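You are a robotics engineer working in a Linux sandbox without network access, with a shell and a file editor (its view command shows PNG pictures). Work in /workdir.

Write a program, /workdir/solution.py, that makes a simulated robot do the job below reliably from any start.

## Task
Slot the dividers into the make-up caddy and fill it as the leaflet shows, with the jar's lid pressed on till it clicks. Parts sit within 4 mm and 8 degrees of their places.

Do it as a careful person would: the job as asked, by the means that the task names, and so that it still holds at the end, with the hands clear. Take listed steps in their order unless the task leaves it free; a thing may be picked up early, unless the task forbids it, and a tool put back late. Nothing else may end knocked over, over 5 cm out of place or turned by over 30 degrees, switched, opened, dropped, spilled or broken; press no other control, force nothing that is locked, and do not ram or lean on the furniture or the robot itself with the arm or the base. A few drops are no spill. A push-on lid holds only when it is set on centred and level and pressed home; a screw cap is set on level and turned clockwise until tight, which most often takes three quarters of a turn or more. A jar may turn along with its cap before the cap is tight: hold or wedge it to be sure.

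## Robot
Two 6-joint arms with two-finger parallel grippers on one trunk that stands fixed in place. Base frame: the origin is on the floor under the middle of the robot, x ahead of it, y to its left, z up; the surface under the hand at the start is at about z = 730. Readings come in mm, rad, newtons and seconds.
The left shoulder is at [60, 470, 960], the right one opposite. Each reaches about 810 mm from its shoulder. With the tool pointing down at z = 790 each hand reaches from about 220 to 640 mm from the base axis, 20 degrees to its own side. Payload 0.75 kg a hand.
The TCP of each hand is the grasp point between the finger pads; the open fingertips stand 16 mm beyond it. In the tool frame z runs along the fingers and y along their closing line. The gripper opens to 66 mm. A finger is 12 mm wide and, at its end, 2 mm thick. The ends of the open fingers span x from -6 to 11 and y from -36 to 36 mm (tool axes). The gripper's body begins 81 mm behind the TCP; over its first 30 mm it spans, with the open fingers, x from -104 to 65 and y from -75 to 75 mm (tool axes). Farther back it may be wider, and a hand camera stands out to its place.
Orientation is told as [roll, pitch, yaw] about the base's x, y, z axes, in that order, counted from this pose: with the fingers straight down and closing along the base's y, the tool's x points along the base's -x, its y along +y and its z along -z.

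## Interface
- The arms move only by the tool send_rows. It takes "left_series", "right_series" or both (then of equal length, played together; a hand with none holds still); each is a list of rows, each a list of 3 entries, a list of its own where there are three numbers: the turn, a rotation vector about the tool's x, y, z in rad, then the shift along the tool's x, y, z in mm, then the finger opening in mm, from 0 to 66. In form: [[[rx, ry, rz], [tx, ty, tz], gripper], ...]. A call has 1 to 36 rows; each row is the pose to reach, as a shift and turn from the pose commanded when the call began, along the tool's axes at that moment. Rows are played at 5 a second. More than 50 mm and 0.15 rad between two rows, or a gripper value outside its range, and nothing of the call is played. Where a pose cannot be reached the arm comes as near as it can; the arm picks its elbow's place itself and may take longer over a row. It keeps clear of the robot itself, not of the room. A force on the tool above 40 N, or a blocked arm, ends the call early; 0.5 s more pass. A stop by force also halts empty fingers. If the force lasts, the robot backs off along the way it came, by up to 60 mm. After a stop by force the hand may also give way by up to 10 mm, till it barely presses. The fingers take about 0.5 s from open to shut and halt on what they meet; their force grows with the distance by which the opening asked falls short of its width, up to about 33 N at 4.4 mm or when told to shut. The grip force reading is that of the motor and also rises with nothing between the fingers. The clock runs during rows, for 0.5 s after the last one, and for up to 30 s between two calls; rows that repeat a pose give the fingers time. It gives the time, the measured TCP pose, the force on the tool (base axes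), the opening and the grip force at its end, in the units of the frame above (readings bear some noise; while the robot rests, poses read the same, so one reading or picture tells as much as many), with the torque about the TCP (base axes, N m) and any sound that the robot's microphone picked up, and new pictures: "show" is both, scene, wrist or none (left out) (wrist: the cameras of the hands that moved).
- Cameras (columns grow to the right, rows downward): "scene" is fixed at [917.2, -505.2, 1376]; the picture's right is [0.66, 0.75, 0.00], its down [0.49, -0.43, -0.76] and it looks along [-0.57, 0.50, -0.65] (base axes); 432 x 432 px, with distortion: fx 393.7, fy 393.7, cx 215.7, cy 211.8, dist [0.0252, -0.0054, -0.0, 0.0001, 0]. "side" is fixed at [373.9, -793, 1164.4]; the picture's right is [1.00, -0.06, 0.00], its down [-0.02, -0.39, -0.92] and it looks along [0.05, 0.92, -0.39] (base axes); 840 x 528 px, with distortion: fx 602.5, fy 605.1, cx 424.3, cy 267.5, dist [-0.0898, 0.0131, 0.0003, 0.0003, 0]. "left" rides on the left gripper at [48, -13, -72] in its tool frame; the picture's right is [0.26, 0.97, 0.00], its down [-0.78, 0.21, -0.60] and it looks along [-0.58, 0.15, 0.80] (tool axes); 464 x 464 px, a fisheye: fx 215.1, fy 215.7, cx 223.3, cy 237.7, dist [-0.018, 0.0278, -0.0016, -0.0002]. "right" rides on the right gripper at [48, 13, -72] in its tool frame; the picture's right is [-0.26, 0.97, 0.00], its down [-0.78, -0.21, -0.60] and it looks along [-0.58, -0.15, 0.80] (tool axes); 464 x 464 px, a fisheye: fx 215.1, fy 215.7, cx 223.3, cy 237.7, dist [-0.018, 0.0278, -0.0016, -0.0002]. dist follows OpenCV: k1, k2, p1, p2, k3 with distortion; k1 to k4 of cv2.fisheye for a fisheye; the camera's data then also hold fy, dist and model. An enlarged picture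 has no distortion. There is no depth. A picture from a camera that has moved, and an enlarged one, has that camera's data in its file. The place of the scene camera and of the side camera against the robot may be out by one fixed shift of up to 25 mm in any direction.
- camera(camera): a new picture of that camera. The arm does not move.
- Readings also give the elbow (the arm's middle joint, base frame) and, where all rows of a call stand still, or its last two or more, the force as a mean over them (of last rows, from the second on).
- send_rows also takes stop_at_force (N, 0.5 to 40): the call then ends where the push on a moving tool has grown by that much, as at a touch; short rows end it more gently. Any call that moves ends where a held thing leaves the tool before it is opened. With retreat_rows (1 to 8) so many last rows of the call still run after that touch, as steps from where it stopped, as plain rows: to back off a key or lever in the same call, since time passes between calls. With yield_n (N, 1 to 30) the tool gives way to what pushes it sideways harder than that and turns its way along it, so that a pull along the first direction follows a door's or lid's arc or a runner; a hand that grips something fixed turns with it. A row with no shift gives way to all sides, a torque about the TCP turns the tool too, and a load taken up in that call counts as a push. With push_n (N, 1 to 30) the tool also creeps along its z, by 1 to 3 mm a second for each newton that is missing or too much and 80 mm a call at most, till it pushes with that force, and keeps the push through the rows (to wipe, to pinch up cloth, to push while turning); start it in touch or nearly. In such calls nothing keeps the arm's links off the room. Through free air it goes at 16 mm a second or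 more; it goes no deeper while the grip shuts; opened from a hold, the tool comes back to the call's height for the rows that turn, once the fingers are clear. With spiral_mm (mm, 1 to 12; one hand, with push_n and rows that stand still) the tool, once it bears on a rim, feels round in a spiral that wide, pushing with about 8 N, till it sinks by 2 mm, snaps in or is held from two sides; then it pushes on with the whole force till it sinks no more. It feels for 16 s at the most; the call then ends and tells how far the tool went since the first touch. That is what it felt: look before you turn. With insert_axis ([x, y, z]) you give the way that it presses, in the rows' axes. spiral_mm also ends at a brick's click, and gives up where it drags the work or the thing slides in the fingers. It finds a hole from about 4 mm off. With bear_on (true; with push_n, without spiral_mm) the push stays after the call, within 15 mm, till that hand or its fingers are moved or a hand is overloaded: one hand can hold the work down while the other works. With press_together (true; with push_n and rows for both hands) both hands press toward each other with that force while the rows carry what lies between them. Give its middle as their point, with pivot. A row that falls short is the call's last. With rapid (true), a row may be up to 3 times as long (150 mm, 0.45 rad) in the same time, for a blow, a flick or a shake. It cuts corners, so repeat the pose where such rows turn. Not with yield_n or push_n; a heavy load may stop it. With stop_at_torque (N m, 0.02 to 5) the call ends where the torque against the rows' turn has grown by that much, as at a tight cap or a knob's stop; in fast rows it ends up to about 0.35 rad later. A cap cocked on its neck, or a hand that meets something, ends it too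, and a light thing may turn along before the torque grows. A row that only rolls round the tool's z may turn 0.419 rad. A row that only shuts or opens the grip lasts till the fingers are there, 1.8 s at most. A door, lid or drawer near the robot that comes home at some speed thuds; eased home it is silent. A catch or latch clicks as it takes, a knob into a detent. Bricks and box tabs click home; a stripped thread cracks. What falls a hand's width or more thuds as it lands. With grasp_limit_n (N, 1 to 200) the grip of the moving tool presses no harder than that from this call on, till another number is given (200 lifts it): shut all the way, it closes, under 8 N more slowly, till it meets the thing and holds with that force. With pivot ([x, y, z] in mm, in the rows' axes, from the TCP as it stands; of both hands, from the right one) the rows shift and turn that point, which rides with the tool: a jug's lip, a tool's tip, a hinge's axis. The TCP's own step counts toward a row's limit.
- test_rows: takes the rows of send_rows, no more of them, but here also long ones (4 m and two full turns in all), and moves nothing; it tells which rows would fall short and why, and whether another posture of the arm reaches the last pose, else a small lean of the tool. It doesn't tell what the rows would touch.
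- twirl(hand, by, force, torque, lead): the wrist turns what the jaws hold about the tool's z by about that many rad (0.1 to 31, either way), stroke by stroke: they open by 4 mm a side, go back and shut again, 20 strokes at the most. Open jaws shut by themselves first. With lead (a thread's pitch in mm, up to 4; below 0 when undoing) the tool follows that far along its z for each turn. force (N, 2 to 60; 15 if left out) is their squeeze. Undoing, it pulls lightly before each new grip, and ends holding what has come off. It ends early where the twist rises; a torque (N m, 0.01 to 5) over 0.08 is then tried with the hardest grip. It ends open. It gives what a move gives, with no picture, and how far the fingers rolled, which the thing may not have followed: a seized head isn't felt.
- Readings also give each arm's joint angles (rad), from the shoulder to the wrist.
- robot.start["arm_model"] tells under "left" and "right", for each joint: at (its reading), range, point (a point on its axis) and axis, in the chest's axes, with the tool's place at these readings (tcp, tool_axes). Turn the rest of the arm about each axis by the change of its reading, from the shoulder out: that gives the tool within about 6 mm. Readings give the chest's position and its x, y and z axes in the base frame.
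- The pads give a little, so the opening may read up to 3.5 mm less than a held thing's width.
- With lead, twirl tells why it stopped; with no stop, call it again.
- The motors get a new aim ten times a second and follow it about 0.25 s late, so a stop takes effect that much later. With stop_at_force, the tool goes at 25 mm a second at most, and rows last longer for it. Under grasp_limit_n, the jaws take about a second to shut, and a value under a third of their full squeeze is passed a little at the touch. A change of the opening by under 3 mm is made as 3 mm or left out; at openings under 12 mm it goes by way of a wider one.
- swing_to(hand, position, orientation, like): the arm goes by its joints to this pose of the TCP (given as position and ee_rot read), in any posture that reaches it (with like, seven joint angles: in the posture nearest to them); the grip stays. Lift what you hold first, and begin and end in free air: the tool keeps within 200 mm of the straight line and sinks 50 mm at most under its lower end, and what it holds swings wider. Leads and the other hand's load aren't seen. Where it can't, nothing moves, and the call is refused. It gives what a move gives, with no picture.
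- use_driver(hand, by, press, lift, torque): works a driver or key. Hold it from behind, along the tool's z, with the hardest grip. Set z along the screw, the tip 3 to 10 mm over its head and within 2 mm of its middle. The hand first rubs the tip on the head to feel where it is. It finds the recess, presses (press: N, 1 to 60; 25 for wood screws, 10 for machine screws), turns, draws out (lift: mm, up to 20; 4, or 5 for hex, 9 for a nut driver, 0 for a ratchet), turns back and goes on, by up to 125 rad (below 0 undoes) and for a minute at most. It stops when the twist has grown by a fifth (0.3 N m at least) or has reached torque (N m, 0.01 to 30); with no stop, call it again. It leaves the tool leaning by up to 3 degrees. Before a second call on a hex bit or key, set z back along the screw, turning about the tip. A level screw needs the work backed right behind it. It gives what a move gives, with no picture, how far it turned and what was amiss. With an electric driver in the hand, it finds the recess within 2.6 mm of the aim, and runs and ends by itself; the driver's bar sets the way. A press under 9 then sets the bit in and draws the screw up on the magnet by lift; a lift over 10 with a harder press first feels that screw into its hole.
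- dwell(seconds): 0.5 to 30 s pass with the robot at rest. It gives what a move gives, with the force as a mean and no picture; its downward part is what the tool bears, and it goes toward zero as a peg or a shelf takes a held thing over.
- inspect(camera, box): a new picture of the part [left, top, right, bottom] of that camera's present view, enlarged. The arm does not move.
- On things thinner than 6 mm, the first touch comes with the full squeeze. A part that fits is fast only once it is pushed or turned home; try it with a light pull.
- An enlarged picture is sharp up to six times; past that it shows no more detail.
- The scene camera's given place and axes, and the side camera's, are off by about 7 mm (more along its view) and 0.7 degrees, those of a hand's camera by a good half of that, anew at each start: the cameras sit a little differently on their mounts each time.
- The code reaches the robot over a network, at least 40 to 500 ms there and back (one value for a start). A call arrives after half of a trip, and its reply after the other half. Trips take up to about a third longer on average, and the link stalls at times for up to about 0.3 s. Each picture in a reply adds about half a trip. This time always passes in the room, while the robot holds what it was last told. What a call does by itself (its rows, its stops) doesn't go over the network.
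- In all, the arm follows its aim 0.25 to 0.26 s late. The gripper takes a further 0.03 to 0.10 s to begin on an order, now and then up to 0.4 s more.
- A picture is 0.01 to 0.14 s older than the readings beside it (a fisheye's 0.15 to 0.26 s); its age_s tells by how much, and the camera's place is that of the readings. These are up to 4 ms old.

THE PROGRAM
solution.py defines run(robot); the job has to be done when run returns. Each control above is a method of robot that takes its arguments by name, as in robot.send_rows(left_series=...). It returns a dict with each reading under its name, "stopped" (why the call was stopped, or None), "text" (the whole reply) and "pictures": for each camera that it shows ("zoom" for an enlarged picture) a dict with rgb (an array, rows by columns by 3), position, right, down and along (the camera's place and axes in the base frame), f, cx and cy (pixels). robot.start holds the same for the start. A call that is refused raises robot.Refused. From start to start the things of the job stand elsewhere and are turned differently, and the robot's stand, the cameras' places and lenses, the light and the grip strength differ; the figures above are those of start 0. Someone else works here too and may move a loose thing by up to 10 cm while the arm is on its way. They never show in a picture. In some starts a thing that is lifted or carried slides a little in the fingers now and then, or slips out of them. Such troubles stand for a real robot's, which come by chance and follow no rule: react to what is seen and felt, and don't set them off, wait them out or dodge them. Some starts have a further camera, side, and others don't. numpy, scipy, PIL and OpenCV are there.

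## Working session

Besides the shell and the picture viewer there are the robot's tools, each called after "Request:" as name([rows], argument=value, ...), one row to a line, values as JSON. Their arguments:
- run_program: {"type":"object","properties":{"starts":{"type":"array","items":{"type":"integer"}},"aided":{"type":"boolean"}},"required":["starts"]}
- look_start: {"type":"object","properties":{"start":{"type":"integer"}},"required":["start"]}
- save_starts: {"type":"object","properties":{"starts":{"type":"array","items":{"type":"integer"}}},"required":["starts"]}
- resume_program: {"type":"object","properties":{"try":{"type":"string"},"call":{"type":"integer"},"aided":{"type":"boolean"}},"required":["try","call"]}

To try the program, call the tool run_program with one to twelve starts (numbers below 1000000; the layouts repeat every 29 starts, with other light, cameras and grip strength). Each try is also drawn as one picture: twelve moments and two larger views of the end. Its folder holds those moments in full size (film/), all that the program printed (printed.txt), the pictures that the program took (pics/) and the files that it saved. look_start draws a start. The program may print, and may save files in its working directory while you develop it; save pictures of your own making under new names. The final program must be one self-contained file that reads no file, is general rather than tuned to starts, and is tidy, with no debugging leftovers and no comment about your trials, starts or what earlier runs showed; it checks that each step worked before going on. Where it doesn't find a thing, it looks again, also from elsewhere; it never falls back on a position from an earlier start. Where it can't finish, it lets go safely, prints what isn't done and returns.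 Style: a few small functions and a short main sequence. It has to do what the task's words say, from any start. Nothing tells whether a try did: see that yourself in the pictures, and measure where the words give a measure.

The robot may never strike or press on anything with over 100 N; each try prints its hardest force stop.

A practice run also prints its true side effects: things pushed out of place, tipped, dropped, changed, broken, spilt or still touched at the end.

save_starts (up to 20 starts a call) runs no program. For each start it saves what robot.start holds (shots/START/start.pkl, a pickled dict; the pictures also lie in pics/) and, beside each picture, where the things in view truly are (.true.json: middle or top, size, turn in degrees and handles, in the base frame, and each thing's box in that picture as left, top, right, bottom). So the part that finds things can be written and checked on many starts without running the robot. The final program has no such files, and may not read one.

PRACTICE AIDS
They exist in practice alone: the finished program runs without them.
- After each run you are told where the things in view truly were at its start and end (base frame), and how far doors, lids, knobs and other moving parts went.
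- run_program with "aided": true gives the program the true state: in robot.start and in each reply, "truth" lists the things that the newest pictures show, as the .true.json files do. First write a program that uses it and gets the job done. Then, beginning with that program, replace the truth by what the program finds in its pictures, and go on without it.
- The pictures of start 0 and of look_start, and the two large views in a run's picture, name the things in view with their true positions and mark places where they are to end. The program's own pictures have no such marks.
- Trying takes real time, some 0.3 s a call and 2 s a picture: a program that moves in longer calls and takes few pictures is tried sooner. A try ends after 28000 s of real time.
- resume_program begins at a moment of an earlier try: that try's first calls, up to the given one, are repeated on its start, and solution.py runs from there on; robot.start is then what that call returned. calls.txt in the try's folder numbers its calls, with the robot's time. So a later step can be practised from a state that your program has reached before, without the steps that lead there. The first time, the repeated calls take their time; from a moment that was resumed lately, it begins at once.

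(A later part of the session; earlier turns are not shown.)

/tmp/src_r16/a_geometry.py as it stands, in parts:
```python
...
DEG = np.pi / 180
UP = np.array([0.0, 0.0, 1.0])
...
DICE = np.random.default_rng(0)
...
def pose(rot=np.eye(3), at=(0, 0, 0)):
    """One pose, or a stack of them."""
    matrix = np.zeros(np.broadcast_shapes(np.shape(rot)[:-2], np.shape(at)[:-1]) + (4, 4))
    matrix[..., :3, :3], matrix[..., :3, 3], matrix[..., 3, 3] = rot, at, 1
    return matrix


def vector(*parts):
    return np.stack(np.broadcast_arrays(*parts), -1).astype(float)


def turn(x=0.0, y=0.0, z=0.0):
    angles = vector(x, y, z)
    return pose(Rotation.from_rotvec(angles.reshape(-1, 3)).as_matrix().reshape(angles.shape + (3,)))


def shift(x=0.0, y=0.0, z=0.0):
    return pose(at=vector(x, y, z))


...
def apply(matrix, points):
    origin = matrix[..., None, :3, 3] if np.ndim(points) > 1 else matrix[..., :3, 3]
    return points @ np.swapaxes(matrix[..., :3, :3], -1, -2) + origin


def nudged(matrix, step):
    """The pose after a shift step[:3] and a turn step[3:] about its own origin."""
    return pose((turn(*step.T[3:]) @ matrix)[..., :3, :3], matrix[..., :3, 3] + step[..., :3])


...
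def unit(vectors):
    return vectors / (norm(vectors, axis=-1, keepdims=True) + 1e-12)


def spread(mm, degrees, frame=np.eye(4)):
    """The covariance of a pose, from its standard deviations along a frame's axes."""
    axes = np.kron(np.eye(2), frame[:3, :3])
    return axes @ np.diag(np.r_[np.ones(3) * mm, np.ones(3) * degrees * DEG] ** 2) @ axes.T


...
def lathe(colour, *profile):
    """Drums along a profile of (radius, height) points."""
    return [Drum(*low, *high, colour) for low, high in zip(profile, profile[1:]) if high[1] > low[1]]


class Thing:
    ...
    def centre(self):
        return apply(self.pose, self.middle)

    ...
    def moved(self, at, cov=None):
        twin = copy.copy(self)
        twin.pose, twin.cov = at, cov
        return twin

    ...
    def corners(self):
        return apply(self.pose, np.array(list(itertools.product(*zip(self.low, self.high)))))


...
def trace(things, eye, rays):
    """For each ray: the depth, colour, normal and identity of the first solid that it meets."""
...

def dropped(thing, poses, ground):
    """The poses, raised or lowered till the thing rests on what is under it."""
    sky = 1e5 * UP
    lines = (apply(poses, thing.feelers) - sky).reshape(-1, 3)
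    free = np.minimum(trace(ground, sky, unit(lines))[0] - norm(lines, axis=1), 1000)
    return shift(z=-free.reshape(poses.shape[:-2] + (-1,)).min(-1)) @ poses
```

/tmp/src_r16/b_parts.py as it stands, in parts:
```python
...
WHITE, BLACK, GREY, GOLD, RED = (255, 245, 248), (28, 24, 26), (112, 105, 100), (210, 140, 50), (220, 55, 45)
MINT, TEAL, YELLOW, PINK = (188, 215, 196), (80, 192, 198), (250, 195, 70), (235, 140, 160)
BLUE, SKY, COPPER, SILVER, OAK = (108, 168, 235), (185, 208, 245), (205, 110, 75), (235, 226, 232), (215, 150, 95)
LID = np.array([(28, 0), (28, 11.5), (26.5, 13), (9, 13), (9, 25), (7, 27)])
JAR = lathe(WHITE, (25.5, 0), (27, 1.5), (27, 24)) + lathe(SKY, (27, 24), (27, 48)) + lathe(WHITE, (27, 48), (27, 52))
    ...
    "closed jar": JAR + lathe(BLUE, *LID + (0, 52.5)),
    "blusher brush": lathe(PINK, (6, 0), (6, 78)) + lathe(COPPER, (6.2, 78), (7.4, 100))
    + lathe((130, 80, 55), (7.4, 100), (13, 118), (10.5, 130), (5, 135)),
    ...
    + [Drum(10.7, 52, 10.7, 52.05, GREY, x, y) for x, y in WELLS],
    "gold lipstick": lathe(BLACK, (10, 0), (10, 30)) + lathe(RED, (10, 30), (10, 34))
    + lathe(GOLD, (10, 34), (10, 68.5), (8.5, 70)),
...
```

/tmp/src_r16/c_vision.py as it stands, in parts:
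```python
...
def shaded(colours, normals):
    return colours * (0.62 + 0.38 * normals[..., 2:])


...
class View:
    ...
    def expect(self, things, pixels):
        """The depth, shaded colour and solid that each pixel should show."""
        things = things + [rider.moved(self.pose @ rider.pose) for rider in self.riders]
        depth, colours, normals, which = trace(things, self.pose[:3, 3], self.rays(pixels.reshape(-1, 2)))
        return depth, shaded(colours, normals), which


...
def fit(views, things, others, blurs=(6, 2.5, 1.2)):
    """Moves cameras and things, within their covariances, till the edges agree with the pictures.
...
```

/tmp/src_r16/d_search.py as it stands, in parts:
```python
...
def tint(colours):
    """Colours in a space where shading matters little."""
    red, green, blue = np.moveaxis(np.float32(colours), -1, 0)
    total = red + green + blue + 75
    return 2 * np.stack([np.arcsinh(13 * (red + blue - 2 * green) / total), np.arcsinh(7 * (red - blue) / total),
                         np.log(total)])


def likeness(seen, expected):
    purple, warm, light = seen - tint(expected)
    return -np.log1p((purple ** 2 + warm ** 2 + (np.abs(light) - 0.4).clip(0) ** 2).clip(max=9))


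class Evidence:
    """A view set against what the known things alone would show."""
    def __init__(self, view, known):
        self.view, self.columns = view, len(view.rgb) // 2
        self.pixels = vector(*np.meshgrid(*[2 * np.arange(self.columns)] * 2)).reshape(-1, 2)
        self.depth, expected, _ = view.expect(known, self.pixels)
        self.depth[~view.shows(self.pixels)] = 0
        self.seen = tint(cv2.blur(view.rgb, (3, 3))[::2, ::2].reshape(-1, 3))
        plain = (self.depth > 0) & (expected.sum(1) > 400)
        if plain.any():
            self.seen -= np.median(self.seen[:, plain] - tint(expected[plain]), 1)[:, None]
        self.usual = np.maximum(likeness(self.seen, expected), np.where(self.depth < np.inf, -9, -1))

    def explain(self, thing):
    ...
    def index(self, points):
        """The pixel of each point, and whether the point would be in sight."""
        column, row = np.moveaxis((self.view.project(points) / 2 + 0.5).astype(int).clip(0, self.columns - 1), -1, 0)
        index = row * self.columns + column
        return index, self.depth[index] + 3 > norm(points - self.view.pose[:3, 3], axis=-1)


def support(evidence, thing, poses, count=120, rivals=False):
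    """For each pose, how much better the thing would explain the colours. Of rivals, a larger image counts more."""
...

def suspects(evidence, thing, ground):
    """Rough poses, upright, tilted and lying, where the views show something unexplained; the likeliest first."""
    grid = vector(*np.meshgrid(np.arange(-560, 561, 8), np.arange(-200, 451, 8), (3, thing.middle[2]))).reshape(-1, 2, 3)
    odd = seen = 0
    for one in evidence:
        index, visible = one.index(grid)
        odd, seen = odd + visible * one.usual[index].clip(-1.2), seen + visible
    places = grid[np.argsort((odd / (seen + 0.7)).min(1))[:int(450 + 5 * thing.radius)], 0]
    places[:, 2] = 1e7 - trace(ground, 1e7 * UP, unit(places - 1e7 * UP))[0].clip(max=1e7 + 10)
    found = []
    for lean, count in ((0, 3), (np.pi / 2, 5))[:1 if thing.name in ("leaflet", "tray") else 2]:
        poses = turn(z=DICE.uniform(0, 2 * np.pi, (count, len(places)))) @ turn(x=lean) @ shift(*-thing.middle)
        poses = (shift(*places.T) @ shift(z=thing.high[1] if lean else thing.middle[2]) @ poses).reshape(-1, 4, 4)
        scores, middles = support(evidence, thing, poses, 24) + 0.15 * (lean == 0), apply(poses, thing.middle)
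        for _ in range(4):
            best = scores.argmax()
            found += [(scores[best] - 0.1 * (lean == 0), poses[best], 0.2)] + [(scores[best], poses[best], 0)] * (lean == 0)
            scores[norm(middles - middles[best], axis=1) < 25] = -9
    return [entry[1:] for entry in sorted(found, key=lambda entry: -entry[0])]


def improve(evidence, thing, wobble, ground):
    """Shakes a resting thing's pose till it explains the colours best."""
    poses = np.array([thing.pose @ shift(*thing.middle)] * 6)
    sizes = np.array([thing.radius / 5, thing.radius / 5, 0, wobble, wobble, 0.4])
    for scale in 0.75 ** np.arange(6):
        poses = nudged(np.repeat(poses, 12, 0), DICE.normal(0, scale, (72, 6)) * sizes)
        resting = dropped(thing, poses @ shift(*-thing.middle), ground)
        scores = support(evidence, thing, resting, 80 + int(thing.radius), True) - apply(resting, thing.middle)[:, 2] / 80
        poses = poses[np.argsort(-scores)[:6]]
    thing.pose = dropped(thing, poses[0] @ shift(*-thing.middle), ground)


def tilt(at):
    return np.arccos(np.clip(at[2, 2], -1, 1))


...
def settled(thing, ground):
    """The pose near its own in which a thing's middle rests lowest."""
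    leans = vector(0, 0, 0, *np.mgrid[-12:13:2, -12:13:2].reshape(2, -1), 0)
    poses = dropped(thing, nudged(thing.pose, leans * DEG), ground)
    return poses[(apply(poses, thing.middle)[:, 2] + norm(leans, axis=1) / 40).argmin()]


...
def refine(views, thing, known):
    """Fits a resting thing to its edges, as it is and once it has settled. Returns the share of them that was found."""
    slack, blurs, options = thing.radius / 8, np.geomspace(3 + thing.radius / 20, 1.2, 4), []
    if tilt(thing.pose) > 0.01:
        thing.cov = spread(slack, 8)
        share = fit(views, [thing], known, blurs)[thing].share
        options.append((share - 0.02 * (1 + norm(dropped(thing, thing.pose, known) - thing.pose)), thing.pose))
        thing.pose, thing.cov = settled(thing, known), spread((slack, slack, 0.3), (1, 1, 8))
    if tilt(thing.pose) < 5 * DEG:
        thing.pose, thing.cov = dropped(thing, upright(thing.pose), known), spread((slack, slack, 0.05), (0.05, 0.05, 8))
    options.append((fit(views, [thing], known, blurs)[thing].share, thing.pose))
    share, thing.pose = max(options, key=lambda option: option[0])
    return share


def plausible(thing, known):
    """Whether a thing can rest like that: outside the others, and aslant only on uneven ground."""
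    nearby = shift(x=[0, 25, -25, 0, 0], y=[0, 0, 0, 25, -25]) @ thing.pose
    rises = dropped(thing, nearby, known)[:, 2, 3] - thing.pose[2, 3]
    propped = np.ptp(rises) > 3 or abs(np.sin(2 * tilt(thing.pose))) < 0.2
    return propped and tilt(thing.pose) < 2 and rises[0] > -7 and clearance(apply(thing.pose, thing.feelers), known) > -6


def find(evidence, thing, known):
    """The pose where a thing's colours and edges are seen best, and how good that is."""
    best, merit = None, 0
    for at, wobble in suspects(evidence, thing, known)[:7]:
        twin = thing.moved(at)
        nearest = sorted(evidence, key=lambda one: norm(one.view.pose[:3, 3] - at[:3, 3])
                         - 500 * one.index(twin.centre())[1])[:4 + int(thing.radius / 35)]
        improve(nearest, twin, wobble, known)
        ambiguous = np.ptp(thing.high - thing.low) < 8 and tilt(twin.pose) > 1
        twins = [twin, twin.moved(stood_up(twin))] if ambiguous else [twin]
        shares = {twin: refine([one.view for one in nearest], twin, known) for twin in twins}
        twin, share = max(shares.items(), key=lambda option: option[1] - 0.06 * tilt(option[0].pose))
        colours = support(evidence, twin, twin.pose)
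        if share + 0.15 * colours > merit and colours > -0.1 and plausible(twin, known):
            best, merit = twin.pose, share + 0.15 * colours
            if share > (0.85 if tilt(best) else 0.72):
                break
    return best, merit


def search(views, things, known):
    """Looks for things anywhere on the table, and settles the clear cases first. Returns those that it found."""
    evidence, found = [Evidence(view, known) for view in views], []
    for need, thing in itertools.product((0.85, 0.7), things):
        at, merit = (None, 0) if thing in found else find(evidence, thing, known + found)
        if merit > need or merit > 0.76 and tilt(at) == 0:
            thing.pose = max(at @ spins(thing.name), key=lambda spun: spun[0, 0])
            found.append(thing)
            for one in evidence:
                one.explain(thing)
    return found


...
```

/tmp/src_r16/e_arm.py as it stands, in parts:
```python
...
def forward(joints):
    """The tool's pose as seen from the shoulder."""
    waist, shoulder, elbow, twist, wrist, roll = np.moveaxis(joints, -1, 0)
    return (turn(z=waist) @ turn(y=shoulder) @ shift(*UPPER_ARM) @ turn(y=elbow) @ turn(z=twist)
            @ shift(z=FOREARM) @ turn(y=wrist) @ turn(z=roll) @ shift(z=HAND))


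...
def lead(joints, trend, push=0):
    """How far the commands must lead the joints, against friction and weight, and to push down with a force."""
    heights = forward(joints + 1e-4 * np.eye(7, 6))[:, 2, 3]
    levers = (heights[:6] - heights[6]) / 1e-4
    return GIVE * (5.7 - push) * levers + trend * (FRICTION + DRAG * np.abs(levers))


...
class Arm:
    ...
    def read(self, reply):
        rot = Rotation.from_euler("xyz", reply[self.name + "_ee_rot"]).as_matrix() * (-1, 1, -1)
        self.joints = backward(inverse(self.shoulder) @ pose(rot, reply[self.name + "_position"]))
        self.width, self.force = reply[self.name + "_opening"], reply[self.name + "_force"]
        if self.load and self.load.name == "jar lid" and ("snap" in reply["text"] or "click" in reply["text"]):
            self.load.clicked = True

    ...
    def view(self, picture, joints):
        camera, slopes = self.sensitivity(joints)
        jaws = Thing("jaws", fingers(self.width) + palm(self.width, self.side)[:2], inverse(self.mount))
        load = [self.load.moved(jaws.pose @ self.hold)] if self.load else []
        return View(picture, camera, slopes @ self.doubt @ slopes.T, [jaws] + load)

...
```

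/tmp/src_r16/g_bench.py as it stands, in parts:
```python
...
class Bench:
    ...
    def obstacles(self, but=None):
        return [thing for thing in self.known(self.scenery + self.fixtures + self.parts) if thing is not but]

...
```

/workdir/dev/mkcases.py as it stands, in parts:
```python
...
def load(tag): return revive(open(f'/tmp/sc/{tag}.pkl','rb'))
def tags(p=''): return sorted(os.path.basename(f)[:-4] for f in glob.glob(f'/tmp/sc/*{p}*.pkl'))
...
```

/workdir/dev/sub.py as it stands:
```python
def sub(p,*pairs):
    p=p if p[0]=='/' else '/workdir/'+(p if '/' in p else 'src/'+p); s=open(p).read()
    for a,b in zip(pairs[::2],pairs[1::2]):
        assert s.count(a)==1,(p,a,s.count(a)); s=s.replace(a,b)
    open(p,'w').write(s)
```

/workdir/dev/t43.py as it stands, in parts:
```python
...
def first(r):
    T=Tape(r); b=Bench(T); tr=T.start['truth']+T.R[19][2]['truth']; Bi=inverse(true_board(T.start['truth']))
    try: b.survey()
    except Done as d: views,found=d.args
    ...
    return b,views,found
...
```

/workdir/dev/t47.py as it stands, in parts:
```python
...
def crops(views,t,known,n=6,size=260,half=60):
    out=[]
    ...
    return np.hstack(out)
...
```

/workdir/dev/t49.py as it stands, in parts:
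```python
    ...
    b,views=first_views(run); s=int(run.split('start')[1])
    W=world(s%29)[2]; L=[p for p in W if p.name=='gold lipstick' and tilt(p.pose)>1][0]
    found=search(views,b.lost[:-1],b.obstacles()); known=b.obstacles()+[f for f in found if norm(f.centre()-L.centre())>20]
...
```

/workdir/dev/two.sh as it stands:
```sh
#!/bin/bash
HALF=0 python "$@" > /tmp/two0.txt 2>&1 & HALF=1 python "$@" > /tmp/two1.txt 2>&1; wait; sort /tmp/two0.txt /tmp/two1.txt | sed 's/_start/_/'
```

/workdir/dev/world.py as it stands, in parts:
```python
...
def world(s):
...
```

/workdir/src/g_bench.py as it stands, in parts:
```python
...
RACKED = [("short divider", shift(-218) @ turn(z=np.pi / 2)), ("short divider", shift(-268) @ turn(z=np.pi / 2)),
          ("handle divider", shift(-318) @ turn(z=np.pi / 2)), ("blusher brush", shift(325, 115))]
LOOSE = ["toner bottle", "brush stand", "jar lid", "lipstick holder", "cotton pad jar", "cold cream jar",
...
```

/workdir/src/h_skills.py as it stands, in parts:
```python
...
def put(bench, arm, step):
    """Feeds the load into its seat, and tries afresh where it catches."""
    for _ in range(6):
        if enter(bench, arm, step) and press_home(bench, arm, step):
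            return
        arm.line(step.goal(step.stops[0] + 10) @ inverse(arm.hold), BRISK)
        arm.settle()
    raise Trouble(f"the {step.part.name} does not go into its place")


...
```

View /workdir/view/a.png

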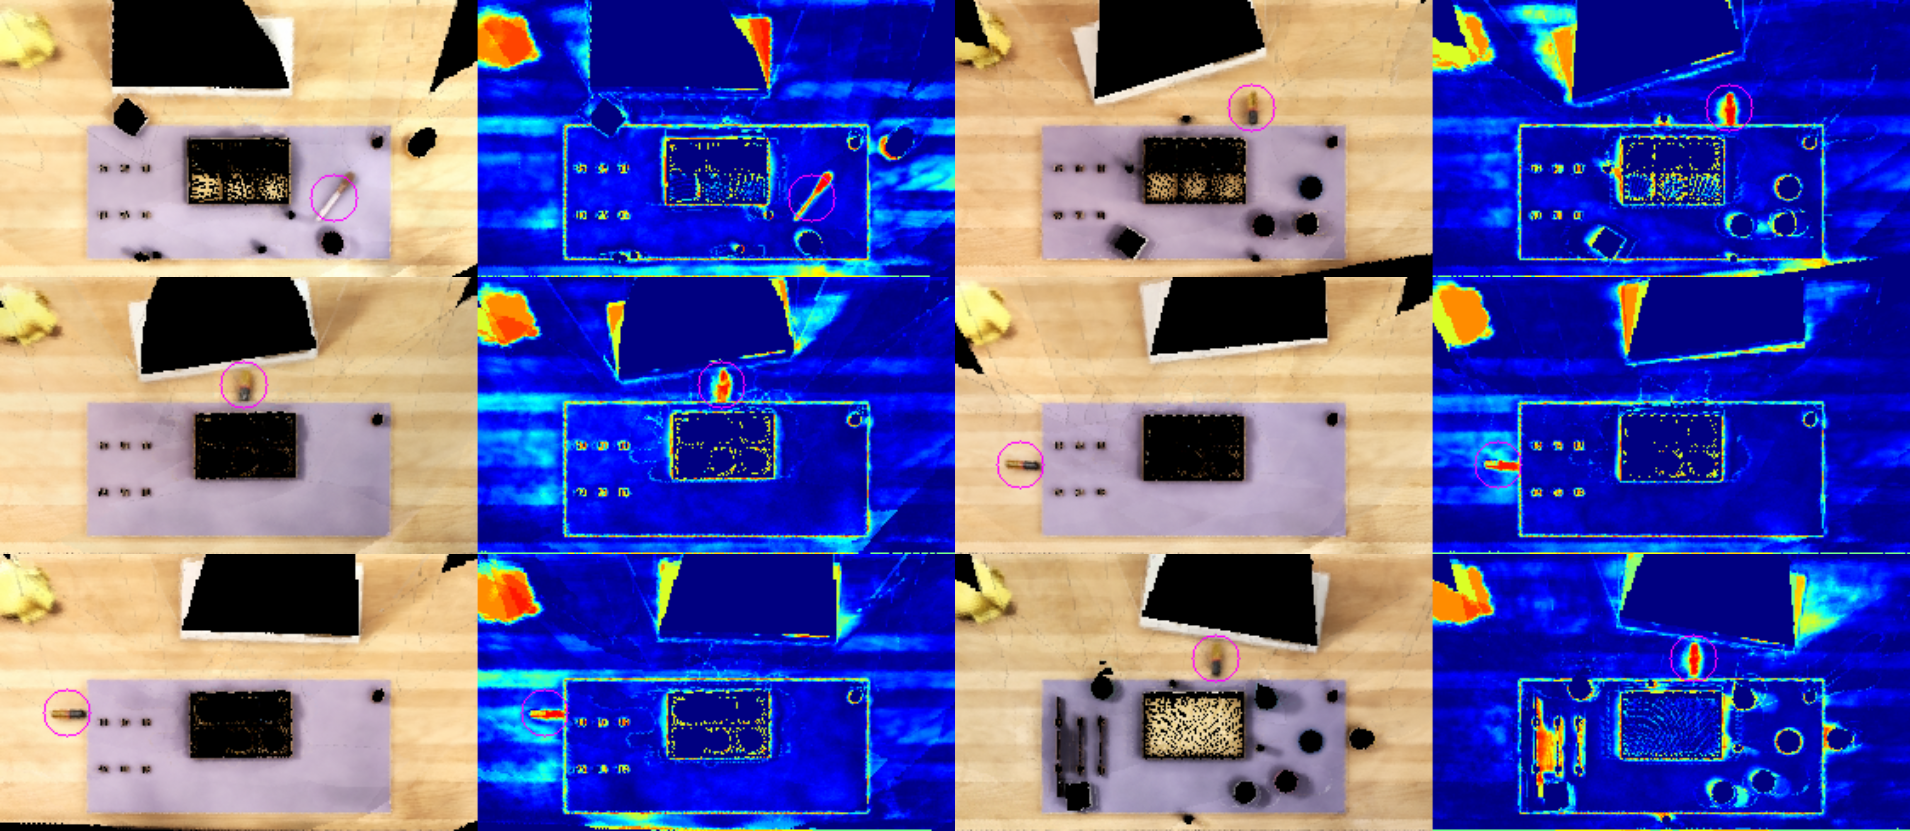

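```bash
cd /workdir/dev && python - <<'E'
from sub import sub
sub('a_geometry.py','''def dropped(thing, poses, ground):
    """The poses, raised or lowered till the thing rests on what is under it."""
    sky = 1e5 * UP
    lines = (apply(poses, thing.feelers) - sky).reshape(-1, 3)
    free = np.minimum(trace(ground, sky, unit(lines))[0] - norm(lines, axis=1), 1000)
    return shift(z=-free.reshape(poses.shape[:-2] + (-1,)).min(-1)) @ poses
''','''def heights(points, ground):
    """How far points are above the things under them. The robot's trunk, which overhangs the table, bears nothing."""
    sky, ground = 1e5 * UP, [thing for thing in ground if thing.name != "trunk"]
    lines = (points - sky).reshape(-1, 3)
    return np.minimum(trace(ground, sky, unit(lines))[0] - norm(lines, axis=1), 1000).reshape(points.shape[:-1])


def dropped(thing, poses, ground):
    """The poses, raised or lowered till the thing rests on what is under it."""
    return shift(z=-heights(apply(poses, thing.feelers), ground).min(-1)) @ poses
''')
sub('e_arm.py','''    heights = forward(joints + 1e-4 * np.eye(7, 6))[:, 2, 3]
    levers = (heights[:6] - heights[6]) / 1e-4''','''    levels = forward(joints + 1e-4 * np.eye(7, 6))[:, 2, 3]
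    levers = (levels[:6] - levels[6]) / 1e-4''')
sub('d_search.py','''        self.depth, expected, _ = view.expect(known, self.pixels)
''','''        self.depth, expected, which = view.expect(known, self.pixels)
''','''        self.usual = np.maximum(likeness(self.seen, expected), np.where(self.depth < np.inf, -9, -1))
''','''        printed = np.isin(which, [id(solid) for thing in known if thing.name == "leaflet" for solid in thing.solids])
        self.usual = np.maximum(likeness(self.seen, expected), np.select([printed, self.depth == np.inf], [-0.6, -1], -9))
''','''    places = grid[np.argsort((odd / (seen + 0.7)).min(1))[:int(450 + 5 * thing.radius)], 0]
    places[:, 2] = 1e7 - trace(ground, 1e7 * UP, unit(places - 1e7 * UP))[0].clip(max=1e7 + 10)
    found = []
    for lean, count in ((0, 3), (np.pi / 2, 5))[:1 if thing.name in ("leaflet", "tray") else 2]:
        poses = turn(z=DICE.uniform(0, 2 * np.pi, (count, len(places)))) @ turn(x=lean) @ shift(*-thing.middle)
''','''    places = grid[np.argsort((odd / (seen + 0.7)).min(1))[:int(700 + 5 * thing.radius)], 0]
    places[:, 2] -= heights(places, ground)
    found = []
    for lean, count in ((0, 3), (np.pi / 2, 14))[:1 if thing.name in ("leaflet", "tray") else 2]:
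        headings = (np.arange(count)[:, None] + DICE.random(len(places))) * 2 * np.pi / count
        poses = turn(z=headings) @ turn(x=lean) @ shift(*-thing.middle)
''','''        for _ in range(4):
            best''','''        for _ in range(6):
            best''','''            scores[norm(middles - middles[best], axis=1) < 25] = -9
''','''            scores -= np.interp(norm(middles - middles[best], axis=1), (25, 26, 90), (9, 0.2, 0))
''')
E
time SEEDS=3 ./two.sh sb.py "$(cat /tmp/LY)"
```

```text
013_4_351  blusher b MISSED 0.00 [9.00 6s] | blusher b MISSED 0.00 [9.00 6s] | blusher b MISSED 0.00 [9.00 6s] |
013_4_409  blusher b MISSED 0.00 [9.00 7s] | blusher b MISSED 0.00 [9.00 6s] | blusher b MISSED 0.00 [9.00 6s] |
013_4_467  blusher b MISSED 0.00 [9.00 6s] | blusher b MISSED 0.00 [9.00 6s] | [0.89 6s] |
013_4_525  blusher b MISSED 0.00 [9.00 6s] | blusher b MISSED 0.00 [9.00 6s] | blusher b MISSED 0.00 [9.00 6s] |
013_5_268  [0.91 9s] | [0.92 10s] | WRONG gold lips [139. 159.  -2.] d5 t80/90 0.93 [0.92 12s] |
013_5_319  [0.99 3s] | [0.95 4s] | [0.99 2s] |
013_7_430  [1.05 4s] | [1.06 4s] | [1.04 4s] |
013_7_455  [1.04 4s] | [1.05 6s] | [1.08 3s] |
013_7_480  [1.07 3s] | gold lips MISSED 0.35 [9.00 10s] | [1.06 4s] |
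013_7_505  [1.06 3s] | [1.05 4s] | [1.04 4s] |
015_100_100  [0.93 4s] | [0.91 4s] | [0.93 5s] |
015_100_128  [0.88 4s] | [0.88 7s] | [0.88 5s] |
015_100_46  [0.91 4s] | [0.87 4s] | [0.92 5s] |
015_100_73  [0.90 3s] | [0.87 4s] | [0.91 4s] |
015_97_672  [0.86 6s] | gold lips MISSED 0.43 [9.00 9s] | gold lips MISSED 0.64 [9.00 9s] |
015_97_694  gold lips MISSED 0.32 [9.00 9s] | gold lips MISSED 0.00 [9.00 8s] | [0.79 10s] |
015_97_716  gold lips MISSED 0.00 [9.00 9s] | gold lips MISSED 0.33 [9.00 8s] | WRONG gold lips [ 12. 158.   8.] d4 t98/90 0.74 [0.74 9s] |
018_123_658  [1.04 6s] | gold lips MISSED 0.26 [9.00 7s] | [1.01 3s] |
018_123_690  [1.00 5s] | gold lips MISSED 0.33 [9.00 7s] | [1.02 3s] |
018_123_722  [1.01 4s] | [0.99 2s] | [0.99 4s] |
018_123_754  [1.02 4s] | [0.99 6s] | WRONG gold lips [-369.    8.   -1.] d4 t83/90 0.95 [0.95 2s] |
018_143_592  [0.98 5s] | gold lips MISSED 0.51 [9.00 9s] | gold lips MISSED 0.44 [9.00 9s] |
018_143_636  [1.01 4s] | gold lips MISSED 0.30 [9.00 7s] | gold lips MISSED 0.40 [9.00 7s] |
018_143_698  [0.99 4s] | gold lips MISSED 0.38 [9.00 8s] | [1.00 4s] |
018_143_738  [0.96 8s] | gold lips MISSED 0.15 [9.00 8s] | [1.02 4s] |
real	3m55.734s
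user	6m10.846s
sys	0m18.663s
```

```bash
cd /workdir/dev && cat > t51.py <<'E'
from mkcases import *
from t47 import crops
rows=[]
for a in sys.argv[1:]:
    tag,seed=a.split(':'); b,views,tr=load(tag); lab.DICE=np.random.default_rng(int(seed)+1); known=b.obstacles(); ev=[Evidence(v,known) for v in views]; t=b.lost[-1]
    c=[c for n,c,tl in tr if tl>45 and n==t.name][0]; print(tag,'true',c)
    S=suspects(ev,t,known)
    for at,w in S[:9]:
        twin=t.moved(at); c0=twin.centre()
        nearest = sorted(ev, key=lambda one: norm(one.view.pose[:3, 3] - at[:3, 3]) - 500 * one.index(twin.centre())[1])[:4 + int(t.radius / 35)]
        s0=support(ev,t,at,24); improve(nearest,twin,w,known); c1=twin.centre(); a1=twin.pose[:3,2]*57; s1=support(ev,t,twin.pose)
        sh=refine([o.view for o in nearest],twin,known)
        print('  ',c0.round(),at[:3,2],w,'%.2f'%s0,'->',c1.round(),a1.round(),'%.2f'%s1,'->',twin.centre().round(),(twin.pose[:3,2]*57).round(),'sh %.2f col %.2f'%(sh,support(ev,twin,twin.pose)),plausible(twin,known))
    P=shift(*c)@turn(z=np.arange(36)*10*DEG)@turn(x=np.pi/2)@shift(*-t.middle); opts=[]
    for p in P[np.argsort(-support(ev,t,P))[:5]]:
        tw=t.moved(p); opts.append((refine(views,tw,known),tw))
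    sh,tw=max(opts,key=lambda o:o[0]); print(' truth share %.2f support24 %.2f 120 %.2f'%(sh,support(ev,t,tw.pose,24),support(ev,t,tw.pose)),tw.pose[:3,2]*57)
    pts,nor,col=t.skin; pts=apply(tw.pose,pts); nor=nor@tw.pose[:3,:3].T
    for cc in np.unique(col,axis=0):
        A=[];U=[];E=[]
        for o in ev:
            i,vis=o.index(pts); ok=vis&(col==cc).all(1)&((nor*unit(o.view.pose[:3,3]-pts)).sum(1)>.6); A.append(o.seen[:,i[ok]]); U.append(o.usual[i[ok]]); E.append(shaded(col,nor)[ok])
        A=np.hstack(A); E=np.vstack(E); print('   ',cc,'seen',A.mean(1),A.std(1),'exp',tint(E).mean(1),'like %.2f usual %.2f'%(likeness(A,E).mean(),np.hstack(U).mean()))
    rows.append(crops(views,tw,known,half=t.radius*1.2))
cv2.imwrite('/workdir/view/a.png',np.vstack(rows)[...,::-1])
E
rm -f ../view/a.png; python t51.py 013_start4_409:0 015_start97_694:0 018_start143_636:1
```

```text
013_start4_409 true [226.8 -14.1  10. ]
   [-208. -144.   68.] [0. 0. 1.] 0 0.06 -> [-210. -146.   68.] [ 0.  0. 57.] -0.02 -> [-210. -147.   68.] [ 0.  0. 57.] sh 0.24 col -0.08 True
   [32. 88. 19.] [-0.9  0.4  0. ] 0.2 0.15 -> [ 38. 133.  12.] [-57.   1.   5.] -1.02 -> [ 34. 122.  88.] [-54.  -2.  17.] sh 0.23 col -1.64 False
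   [ -64. -200. -930.] [0. 0. 1.] 0 0.00 -> [  -44.  -221. -1930.] [ 0.  0. 57.] 0.00 -> [  -44.  -221. -2930.] [ 0.  0. 57.] sh 0.00 col 0.00 False
   [  40. -200. -930.] [0. 0. 1.] 0 0.00 -> [   46.  -215. -1930.] [ 0.  0. 57.] 0.00 -> [  47. -216.  -60.] [ 0. -0. 57.] sh 0.21 col -0.65 False
   [ 144. -200. -930.] [0. 0. 1.] 0 0.00 -> [  167.  -218. -1930.] [ 0.  0. 57.] 0.00 -> [  167.  -218. -2930.] [ 0.  0. 57.] sh 0.00 col 0.00 False
   [-192. -200. -930.] [0. 0. 1.] 0 0.00 -> [ -192.  -216. -1930.] [ 0.  0. 57.] 0.00 -> [ -192.  -216. -2930.] [ 0.  0. 57.] sh 0.00 col 0.00 True
   [ 272. -200. -930.] [0. 0. 1.] 0 0.00 -> [  297.  -253. -1930.] [ 0.  0. 57.] 0.00 -> [  297.  -253. -2930.] [ 0.  0. 57.] sh 0.00 col 0.00 False
   [-208. -144.   68.] [0. 0. 1.] 0.2 0.06 -> [-210. -145.   68.] [ 4.  3. 57.] -0.08 -> [-209. -146.   67.] [ 8.  3. 56.] sh 0.24 col 0.01 True
   [ -64. -200. -930.] [0. 0. 1.] 0.2 0.00 -> [  -85.  -235. -1930.] [-0.  8. 56.] 0.00 -> [  -98.  -228. -2932.] [-12.  14.  54.] sh 0.00 col 0.00 True
 truth share 0.95 support24 -0.72 120 -0.39 [34.5 45.3  2.2]
    [130.  80.  55.] seen [ 2.   1.8 11.7] [0.2 0.3 0.4] exp [ 1.7  2.4 11.5] like -0.42 usual -1.85
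    [205. 110.  75.] seen [ 1.7  1.4 12.3] [0.6 0.5 0.4] exp [ 2.6  2.8 12.2] like -1.39 usual -1.54
    [235. 140. 160.] seen [ 1.1  0.1 13.1] [0.4 0.2 0.2] exp [ 3.2  1.5 12.7] like -2.01 usual -0.90
015_start97_694 true [ 14.3 195.6   0. ]
   [64. 80. 16.] [0.9 0.4 0. ] 0.2 0.69 -> [52. 89. 60.] [ -8.  39. -41.] -0.07 -> [52. 87. 63.] [ -7.  48. -30.] sh 0.42 col 0.00 False
   [-32.  72.  16.] [-1.   0.2  0. ] 0.2 0.63 -> [-28.  95.  62.] [ -9.  48. -29.] -0.42 -> [-27.  90.  62.] [ -8.  52. -22.] sh 0.32 col -0.29 True
   [32. 48. 16.] [-0.3 -1.   0. ] 0.2 0.61 -> [37. 31. 78.] [ 31. -18. -45.] -0.44 -> [44. 32. 75.] [ 29. -14. -47.] sh 0.37 col -0.54 False
   [-448.  360.   25.] [0. 0. 1.] 0 0.24 -> [-445.  361.   25.] [ 0.  0. 57.] 0.08 -> [-446.  360.   25.] [ 0.  0. 57.] sh 0.19 col 0.06 True
   [-64.  56.  16.] [-1.  -0.1  0. ] 0.2 0.54 -> [-77.  57.  65.] [-44.   6. -35.] -0.64 -> [-75.  57.  63.] [-48.  -1. -30.] sh 0.33 col -0.71 False
   [-472.  344.   -0.] [-0.9 -0.5  0. ] 0.2 0.35 -> [-476.  343.    0.] [-42. -39.  -1.] 0.29 -> [-484.  337.    0.] [-44. -37.   0.] sh 0.33 col 0.21 True
   [-448.  360.   25.] [0. 0. 1.] 0.2 0.25 -> [-448.  364.   26.] [ 8. -9. 56.] 0.08 -> [-451.  373.   25.] [ 0.  0. 57.] sh 0.22 col -0.08 True
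   [40. 32. 41.] [0. 0. 1.] 0 0.13 -> [47. 38. 63.] [ 0.  0. 57.] -0.37 -> [52. 41. 63.] [ 0. -0. 57.] sh 0.32 col -0.56 True
   [-464.  296.   25.] [0. 0. 1.] 0 0.19 -> [-464.  313.   25.] [ 0.  0. 57.] -0.00 -> [-461.  307.   25.] [ 0. -0. 57.] sh 0.12 col -0.07 True
 truth share 0.82 support24 0.33 120 0.35 [ 4.1 56.8  3.2]
    [28. 24. 26.] seen [ 0.9  1.2 11.1] [1.1 1.  0.6] exp [0.9 0.2 9.9] like -1.43 usual -1.86
    [210. 140.  50.] seen [-0.7  2.7 12.2] [1.2 0.4 0.3] exp [-1.   3.1 12.1] like -0.77 usual -1.28
    [220.  55.  45.] seen [ 2.9  2.6 11.7] [0.8 0.6 0.4] exp [ 4.6  3.6 11.7] like -1.52 usual -2.22
018_start143_636 true [-401.3   74.4    0. ]
   [-24.  16.  16.] [ 0.8 -0.6  0. ] 0.2 0.52 -> [-31.   6.  57.] [  1. -56.   8.] -0.47 -> [-31.  12.  55.] [  4. -56.   7.] sh 0.40 col -0.48 True
   [32. 96. 16.] [-0.9 -0.5  0. ] 0.2 0.18 -> [44. 90. 53.] [-15. -55.   7.] -0.49 -> [50. 95. 73.] [ -7. -56.  -6.] sh 0.25 col -1.07 True
   [24. 56. 41.] [0. 0. 1.] 0 0.16 -> [40. 25. 65.] [ 0.  0. 57.] -0.44 -> [42. 25. 65.] [ 0. -0. 57.] sh 0.26 col -0.49 True
   [-472.  304.   25.] [0. 0. 1.] 0 0.11 -> [-465.  310.   25.] [ 0.  0. 57.] -0.13 -> [-464.  318.   25.] [-0.  0. 57.] sh 0.18 col -0.16 True
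   [-496.  336.   -0.] [1.  0.1 0. ] 0.2 0.22 -> [-485.  326.    0.] [57.  7. -0.] 0.17 -> [-489.  320.    0.] [57. -3.  0.] sh 0.37 col 0.07 True
   [24. 56. 41.] [0. 0. 1.] 0.2 0.10 -> [42. 66. 66.] [  2. -10.  56.] -0.67 -> [36. 61. 66.] [-6. -7. 56.] sh 0.23 col -0.55 True
   [72. 40. 16.] [ 0.2 -1.   0. ] 0.2 0.27 -> [49. 28. 71.] [-33. -46.   7.] -0.34 -> [52. 31. 72.] [-40. -40.   2.] sh 0.28 col -0.54 True
   [-472.  304.   25.] [0. 0. 1.] 0.2 0.10 -> [-469.  318.   11.] [ 10. -52.  20.] 0.21 -> [-480.  316.    5.] [ -2. -56.  11.] sh 0.36 col 0.04 False
   [ 224. -200. -962.] [0. 0. 1.] 0 0.00 -> [  227.  -219. -1962.] [ 0.  0. 57.] 0.00 -> [  227.  -219. -2962.] [ 0.  0. 57.] sh 0.00 col 0.00 False
 truth share 0.96 support24 0.22 120 0.34 [-57.   -0.4  -0.1]
    [28. 24. 26.] seen [ 1.1  1.  10.9] [0.8 0.7 0.9] exp [ 0.9  0.2 10. ] like -1.05 usual -1.90
    [210. 140.  50.] seen [-0.6  2.7 12. ] [1.  0.7 0.5] exp [-1.   3.2 12.2] like -0.76 usual -1.22
    [220.  55.  45.] seen [ 2.9  2.7 12. ] [0.8 0.6 0.5] exp [ 4.6  3.7 11.8] like -1.47 usual -2.16
```

View /workdir/view/a.png

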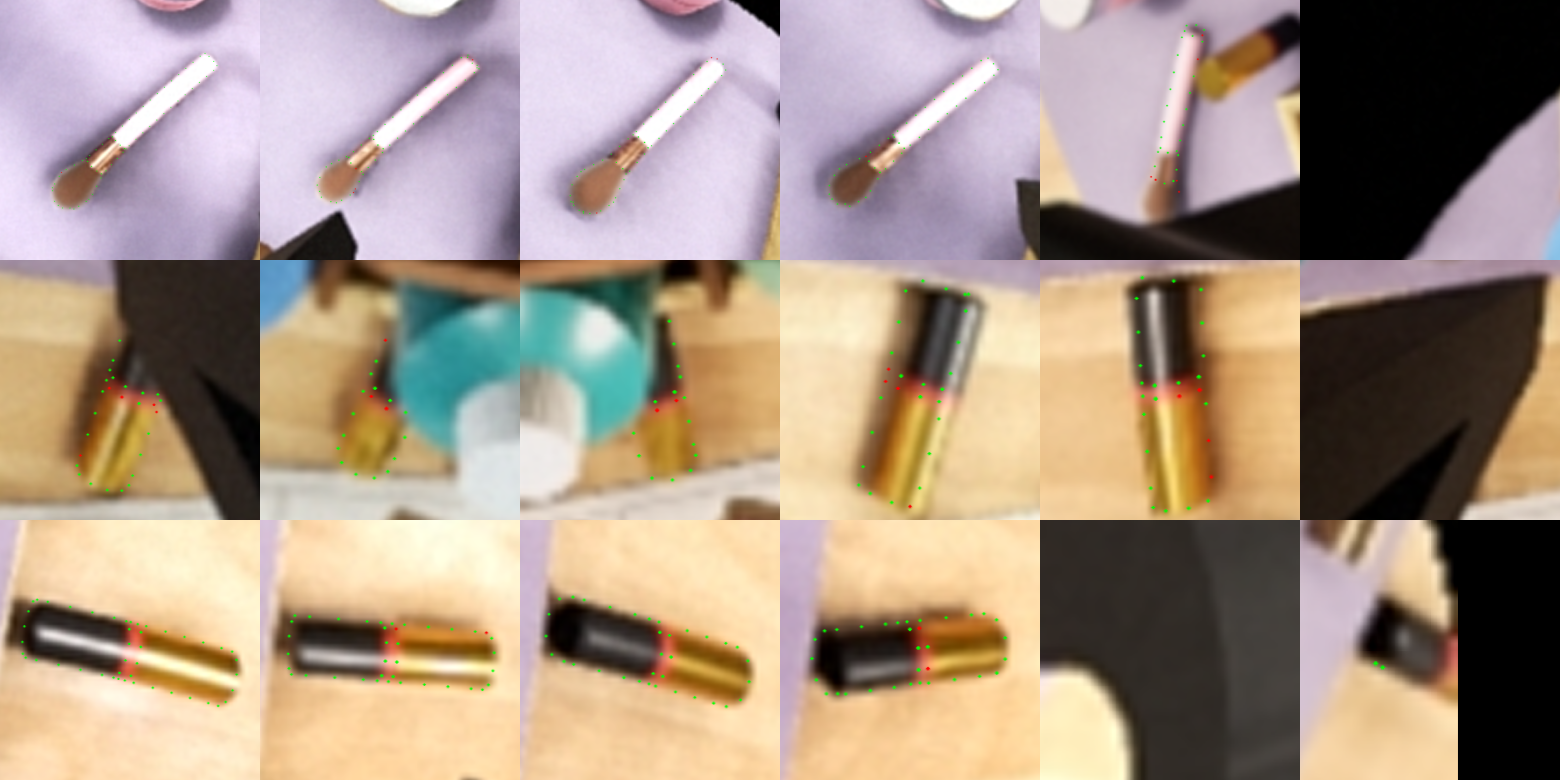

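```bash
cd /workdir/dev && cat > t52.py <<'E'
from mkcases import *
import collections
acc=collections.defaultdict(list)
for tag in [t for t in tags() if t.endswith('_0')][::2]:
    b,views,tr=load(tag); s=int(tag.split('start')[1].split('_')[0])%29; W=world(s)[2]
    for p in W:
        if p.name=='blusher brush': p.pose=b.parts[3].pose
    known=[k for k in b.obstacles() if k not in b.parts]+W; ev=[Evidence(v,known) for v in views]
    for t in W:
        if t.name not in ('blusher brush','gold lipstick'): continue
        pts,nor,col=t.skin; pts=apply(t.pose,pts); nor=nor@t.pose[:3,:3].T
        for o in ev:
            i,vis=o.index(pts); ok=vis&((nor*unit(o.view.pose[:3,3]-pts)).sum(1)>.5)&(norm(o.view.pose[:3,3]-pts,axis=1)<380)
            rgb=cv2.blur(o.view.rgb,(3,3))[::2,::2].reshape(-1,3)
            for c,k,n in zip(col[ok],i[ok],nor[ok]): acc[t.name,tuple(c),tilt(t.pose)>1,n[2]>.5].append(np.r_[o.seen[:,k],rgb[k],n[2]])
for k,v in sorted(acc.items()): v=np.array(v); print(k[0][:5],np.array(k[1]),'lying' if k[2] else 'up','top' if k[3] else 'side',len(v),np.median(v,0),v[:,:3].std(0),'exp',tint(np.array(k[1])*(.62+.38*v[:,-1].mean())))
E
python t52.py
```

```text
blush [130.  80.  55.] up side 2089 [ 1.9  2.1 11.2 88.  56.  40.   0.2] [0.5 0.3 0.6] exp [ 1.6  2.3 11.1]
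blush [130.  80.  55.] up top 1981 [  1.7   1.9  11.8 124.   84.   66.    0.7] [0.5 0.4 0.5] exp [ 1.7  2.4 11.5]
blush [205. 110.  75.] up side 1175 [  2.9   2.2  11.8 136.   76.   60.   -0.1] [0.5 0.3 0.4] exp [ 2.4  2.7 11.5]
blush [235. 140. 160.] up side 1855 [  3.    1.6  12.5 185.  116.  119.   -0. ] [0.4 0.3 0.3] exp [ 3.1  1.5 12. ]
gold  [28. 24. 26.] up side 3123 [ 2.2  0.1  9.5 17.   9.  11.   0. ] [0.9 1.1 0.6] exp [0.8 0.1 9.6]
gold  [28. 24. 26.] lying side 246 [ 0.7  1.8 10.5 51.  35.  24.   0.3] [0.7 0.5 0.5] exp [0.8 0.2 9.8]
gold  [28. 24. 26.] lying top 1928 [ 0.5  0.8 11.1 66.  54.  49.   0.9] [0.8 0.7 0.6] exp [ 1.   0.2 10. ]
gold  [210. 140.  50.] up side 10251 [  0.4   3.1  11.5 124.   74.   24.    0. ] [1.  0.4 0.4] exp [-1.   3.  11.6]
gold  [210. 140.  50.] up top 14987 [ -1.3   2.5  12.3 184.  146.   71.    1. ] [1.  1.  0.6] exp [-1.   3.2 12.3]
gold  [210. 140.  50.] lying side 133 [ -0.    3.2  12.  170.  105.   35.    0.4] [1.1 0.2 0.2] exp [-1.   3.1 11.9]
gold  [210. 140.  50.] lying top 1951 [ -1.4   2.9  12.3 181.  133.   52.    0.9] [1.  0.5 0.4] exp [-1.   3.2 12.2]
gold  [220.  55.  45.] up side 783 [ 3.5  2.8 10.6 74.  27.  17.   0. ] [0.5 0.4 0.5] exp [ 4.4  3.5 11.2]
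gold  [220.  55.  45.] lying side 16 [  3.4   3.1  11.8 151.   72.5  41.5   0.4] [0.6 0.3 0.3] exp [ 4.5  3.6 11.5]
gold  [220.  55.  45.] lying top 215 [  3.    2.9  12.2 189.   94.   63.    0.9] [0.8 0.5 0.4] exp [ 4.6  3.7 11.9]
```

```bash
cd /workdir/dev && python - <<'E'
from sub import sub
sub('b_parts.py','''LID = np''','''ROSE, LACQUER = (300, 200, 212), (48, 39, 40)
LID = np''','lathe(PINK, (6, 0)','lathe(ROSE, (6, 0)','lathe(BLACK, (10, 0)','lathe(LACQUER, (10, 0)')
sub('c_vision.py','return colours * (0.62 + 0.38 * normals[..., 2:])','return np.minimum(colours * (0.62 + 0.38 * normals[..., 2:]), 255)')
s=open('/workdir/src/d_search.py').read(); a=s.index('def suspects'); b=s.index('def improve')
s=s[:a]+'''def odd_places(evidence, thing):
    """The places on the table where the views show most that is unexplained."""
    grid = vector(*np.meshgrid(np.arange(-560, 561, 8), np.arange(-196, 451, 8), (3, thing.middle[2]))).reshape(-1, 2, 3)
    odd = seen = 0
    for one in evidence:
        index, visible = one.index(grid)
        odd, seen = odd + visible * one.usual[index].clip(-1.2), seen + visible
    return grid[np.argsort((odd / (seen + 0.7)).min(1))[:int(600 + 5 * thing.radius)], 0]


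def suspects(evidence, thing, ground):
    """Rough poses, upright, tilted and lying, in which a thing suits the colours at odd places; the likeliest first."""
    places, core, found = odd_places(evidence, thing), 0.6 * (thing.moved(pose()).corners() - thing.middle), []
    stances = [(0, 3, thing.middle[2]), (np.pi / 2, 12, thing.high[1])]
    for lean, count, height in stances[:1 if thing.name in ("leaflet", "tray") else 2]:
        headings = (np.arange(count)[:, None] + DICE.random(len(places))) * 2 * np.pi / count
        middles = (shift(*places.T) @ turn(z=headings) @ turn(x=lean)).reshape(-1, 4, 4)
        poses = shift(z=0.4 * height - heights(apply(middles, core), ground).min(1)) @ middles @ shift(*-thing.middle)
        scores = support(evidence, thing, poses, 24) + 0.15 * (lean == 0)
        for _ in range(6):
            best = scores.argmax()
            found += [(scores[best] - 0.1 * (lean == 0), poses[best], 0.2)] + [(scores[best], poses[best], 0)] * (lean == 0)
            scores -= np.interp(norm((middles - middles[best])[:, :3, 3], axis=1), (25, 26, 90), (9, 0.2, 0))
    return [entry[1:] for entry in sorted(found, key=lambda entry: -entry[0])]


'''+s[b:]
open('/workdir/src/d_search.py','w').write(s)
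E
time SEEDS=3 ./two.sh sb.py "$(cat /tmp/LY)"
```

```text
013_4_351  blusher b MISSED 0.50 [9.00 7s] | blusher b MISSED 0.00 [9.00 7s] | [0.93 4s] |
013_4_409  [0.97 4s] | [0.97 5s] | blusher b MISSED 0.00 [9.00 7s] |
013_4_467  [0.94 3s] | blusher b MISSED 0.12 [9.00 7s] | [0.94 3s] |
013_4_525  [0.94 3s] | [0.94 7s] | [0.95 3s] |
013_5_268  [0.92 8s] | [0.93 8s] | [0.90 8s] |
013_5_319  [0.99 2s] | [1.01 2s] | [0.98 2s] |
013_7_430  [1.06 3s] | [1.03 2s] | [1.06 2s] |
013_7_455  [1.06 4s] | [1.04 2s] | [1.04 2s] |
013_7_480  [1.06 3s] | [1.05 2s] | [1.08 3s] |
013_7_505  WRONG gold lips [-371.    8.   -2.] d8 t75/90 0.93 [0.93 2s] | [1.06 2s] | [1.03 2s] |
015_100_100  [0.92 3s] | [0.90 3s] | [0.92 3s] |
015_100_128  [0.90 3s] | [0.89 3s] | [0.89 4s] |
015_100_46  [0.92 3s] | [0.93 3s] | [0.92 3s] |
015_100_73  [0.90 3s] | [0.89 4s] | [0.90 3s] |
015_97_672  gold lips MISSED 0.69 [9.00 7s] | gold lips MISSED 0.70 [9.00 7s] | gold lips MISSED 0.68 [9.00 7s] |
015_97_694  WRONG gold lips [ 12. 158.   9.] d6 t98/90 0.77 [0.77 8s] | WRONG gold lips [ 12. 158.  10.] d6 t98/90 0.77 [0.77 7s] | gold lips MISSED 0.40 [9.00 7s] |
015_97_716  WRONG gold lips [ 13. 158.   9.] d4 t99/90 0.72 [0.72 7s] | [0.86 4s] | [0.84 7s] |
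018_123_658  [1.04 2s] | [0.99 2s] | [1.03 3s] |
018_123_690  [1.03 2s] | [1.02 2s] | [1.02 5s] |
018_123_722  [1.03 2s] | [1.01 2s] | [1.03 3s] |
018_123_754  [1.01 2s] | [1.04 2s] | [1.05 3s] |
018_143_592  [0.99 4s] | [0.98 2s] | [0.97 2s] |
018_143_636  [1.03 3s] | [1.02 2s] | [1.01 2s] |
018_143_698  [1.01 3s] | [1.03 3s] | [1.03 2s] |
018_143_738  [1.00 3s] | [0.98 4s] | [1.03 2s] |
real	2m38.297s
user	4m6.784s
sys	0m16.561s
```

```bash
cd /workdir/dev && python - <<'E'
from sub import sub
sub('d_search.py','''    leans = vector(0, 0, 0, *np.mgrid[-12:13:2, -12:13:2].reshape(2, -1), 0)
    poses = dropped(thing, nudged(thing.pose, leans * DEG), ground)
    return poses[(apply(poses, thing.middle)[:, 2] + norm(leans, axis=1) / 40).argmin()]
''','''    grid, at = np.mgrid[-12:13:2, -12:13:2].reshape(2, -1), thing.pose
    for steps, toll in ((vector(*grid / 2, 0, 0, 0, 0), 0.3), (vector(0, 0, 0, *grid * DEG, 0), 0.025)):
        poses = dropped(thing, nudged(at, steps), ground)
        at = poses[(apply(poses, thing.middle)[:, 2] + toll * norm(grid, axis=0)).argmin()]
    return at
''','''        share = fit(views, [thing], known, blurs)[thing].share
        options.append((share - 0.02 * (1 + norm(dropped(thing, thing.pose, known) - thing.pose)), thing.pose))
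        thing.pose, thing.cov = settled(thing, known), spread((slack, slack, 0.3), (1, 1, 8))
''','''        share, rest = fit(views, [thing], known, blurs)[thing].share, settled(thing, known)
        options.append((share - 0.02 - 0.015 * abs(apply(rest - thing.pose, thing.middle)[2]), thing.pose))
        thing.pose, thing.cov = rest, spread((slack, slack, 0.3), (1, 1, 8))
''','''def find(evidence, thing, known):''','''def find(evidence, thing, known, tries):''','suspects(evidence, thing, known)[:7]','suspects(evidence, thing, known)[:tries]',
'for need, thing in itertools.product((0.85, 0.7), things):','for (need, tries), thing in itertools.product(((0.85, 6), (0.7, 14)), things):','find(evidence, thing, known + found)','find(evidence, thing, known + found, tries)')
E
time SEEDS=2 ./two.sh sb.py "start4_[1-9]|97_[67]|start7_505"
```

```text
013_4_351  [0.92 4s] | blusher b MISSED 0.34 [9.00 7s] |
013_4_409  [0.97 2s] | [0.96 7s] |
013_4_467  [0.94 2s] | [0.95 6s] |
013_4_525  [0.95 2s] | [0.95 6s] |
013_7_505  WRONG gold lips [-371.    8.   -2.] d8 t75/90 0.93 [0.93 2s] | [1.06 2s] |
015_97_672  [0.91 3s] | [0.87 3s] |
015_97_694  [0.83 8s] | [0.83 7s] |
015_97_716  [0.88 3s] | [0.86 8s] |
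real	0m38.100s
user	1m7.242s
sys	0m3.514s
```

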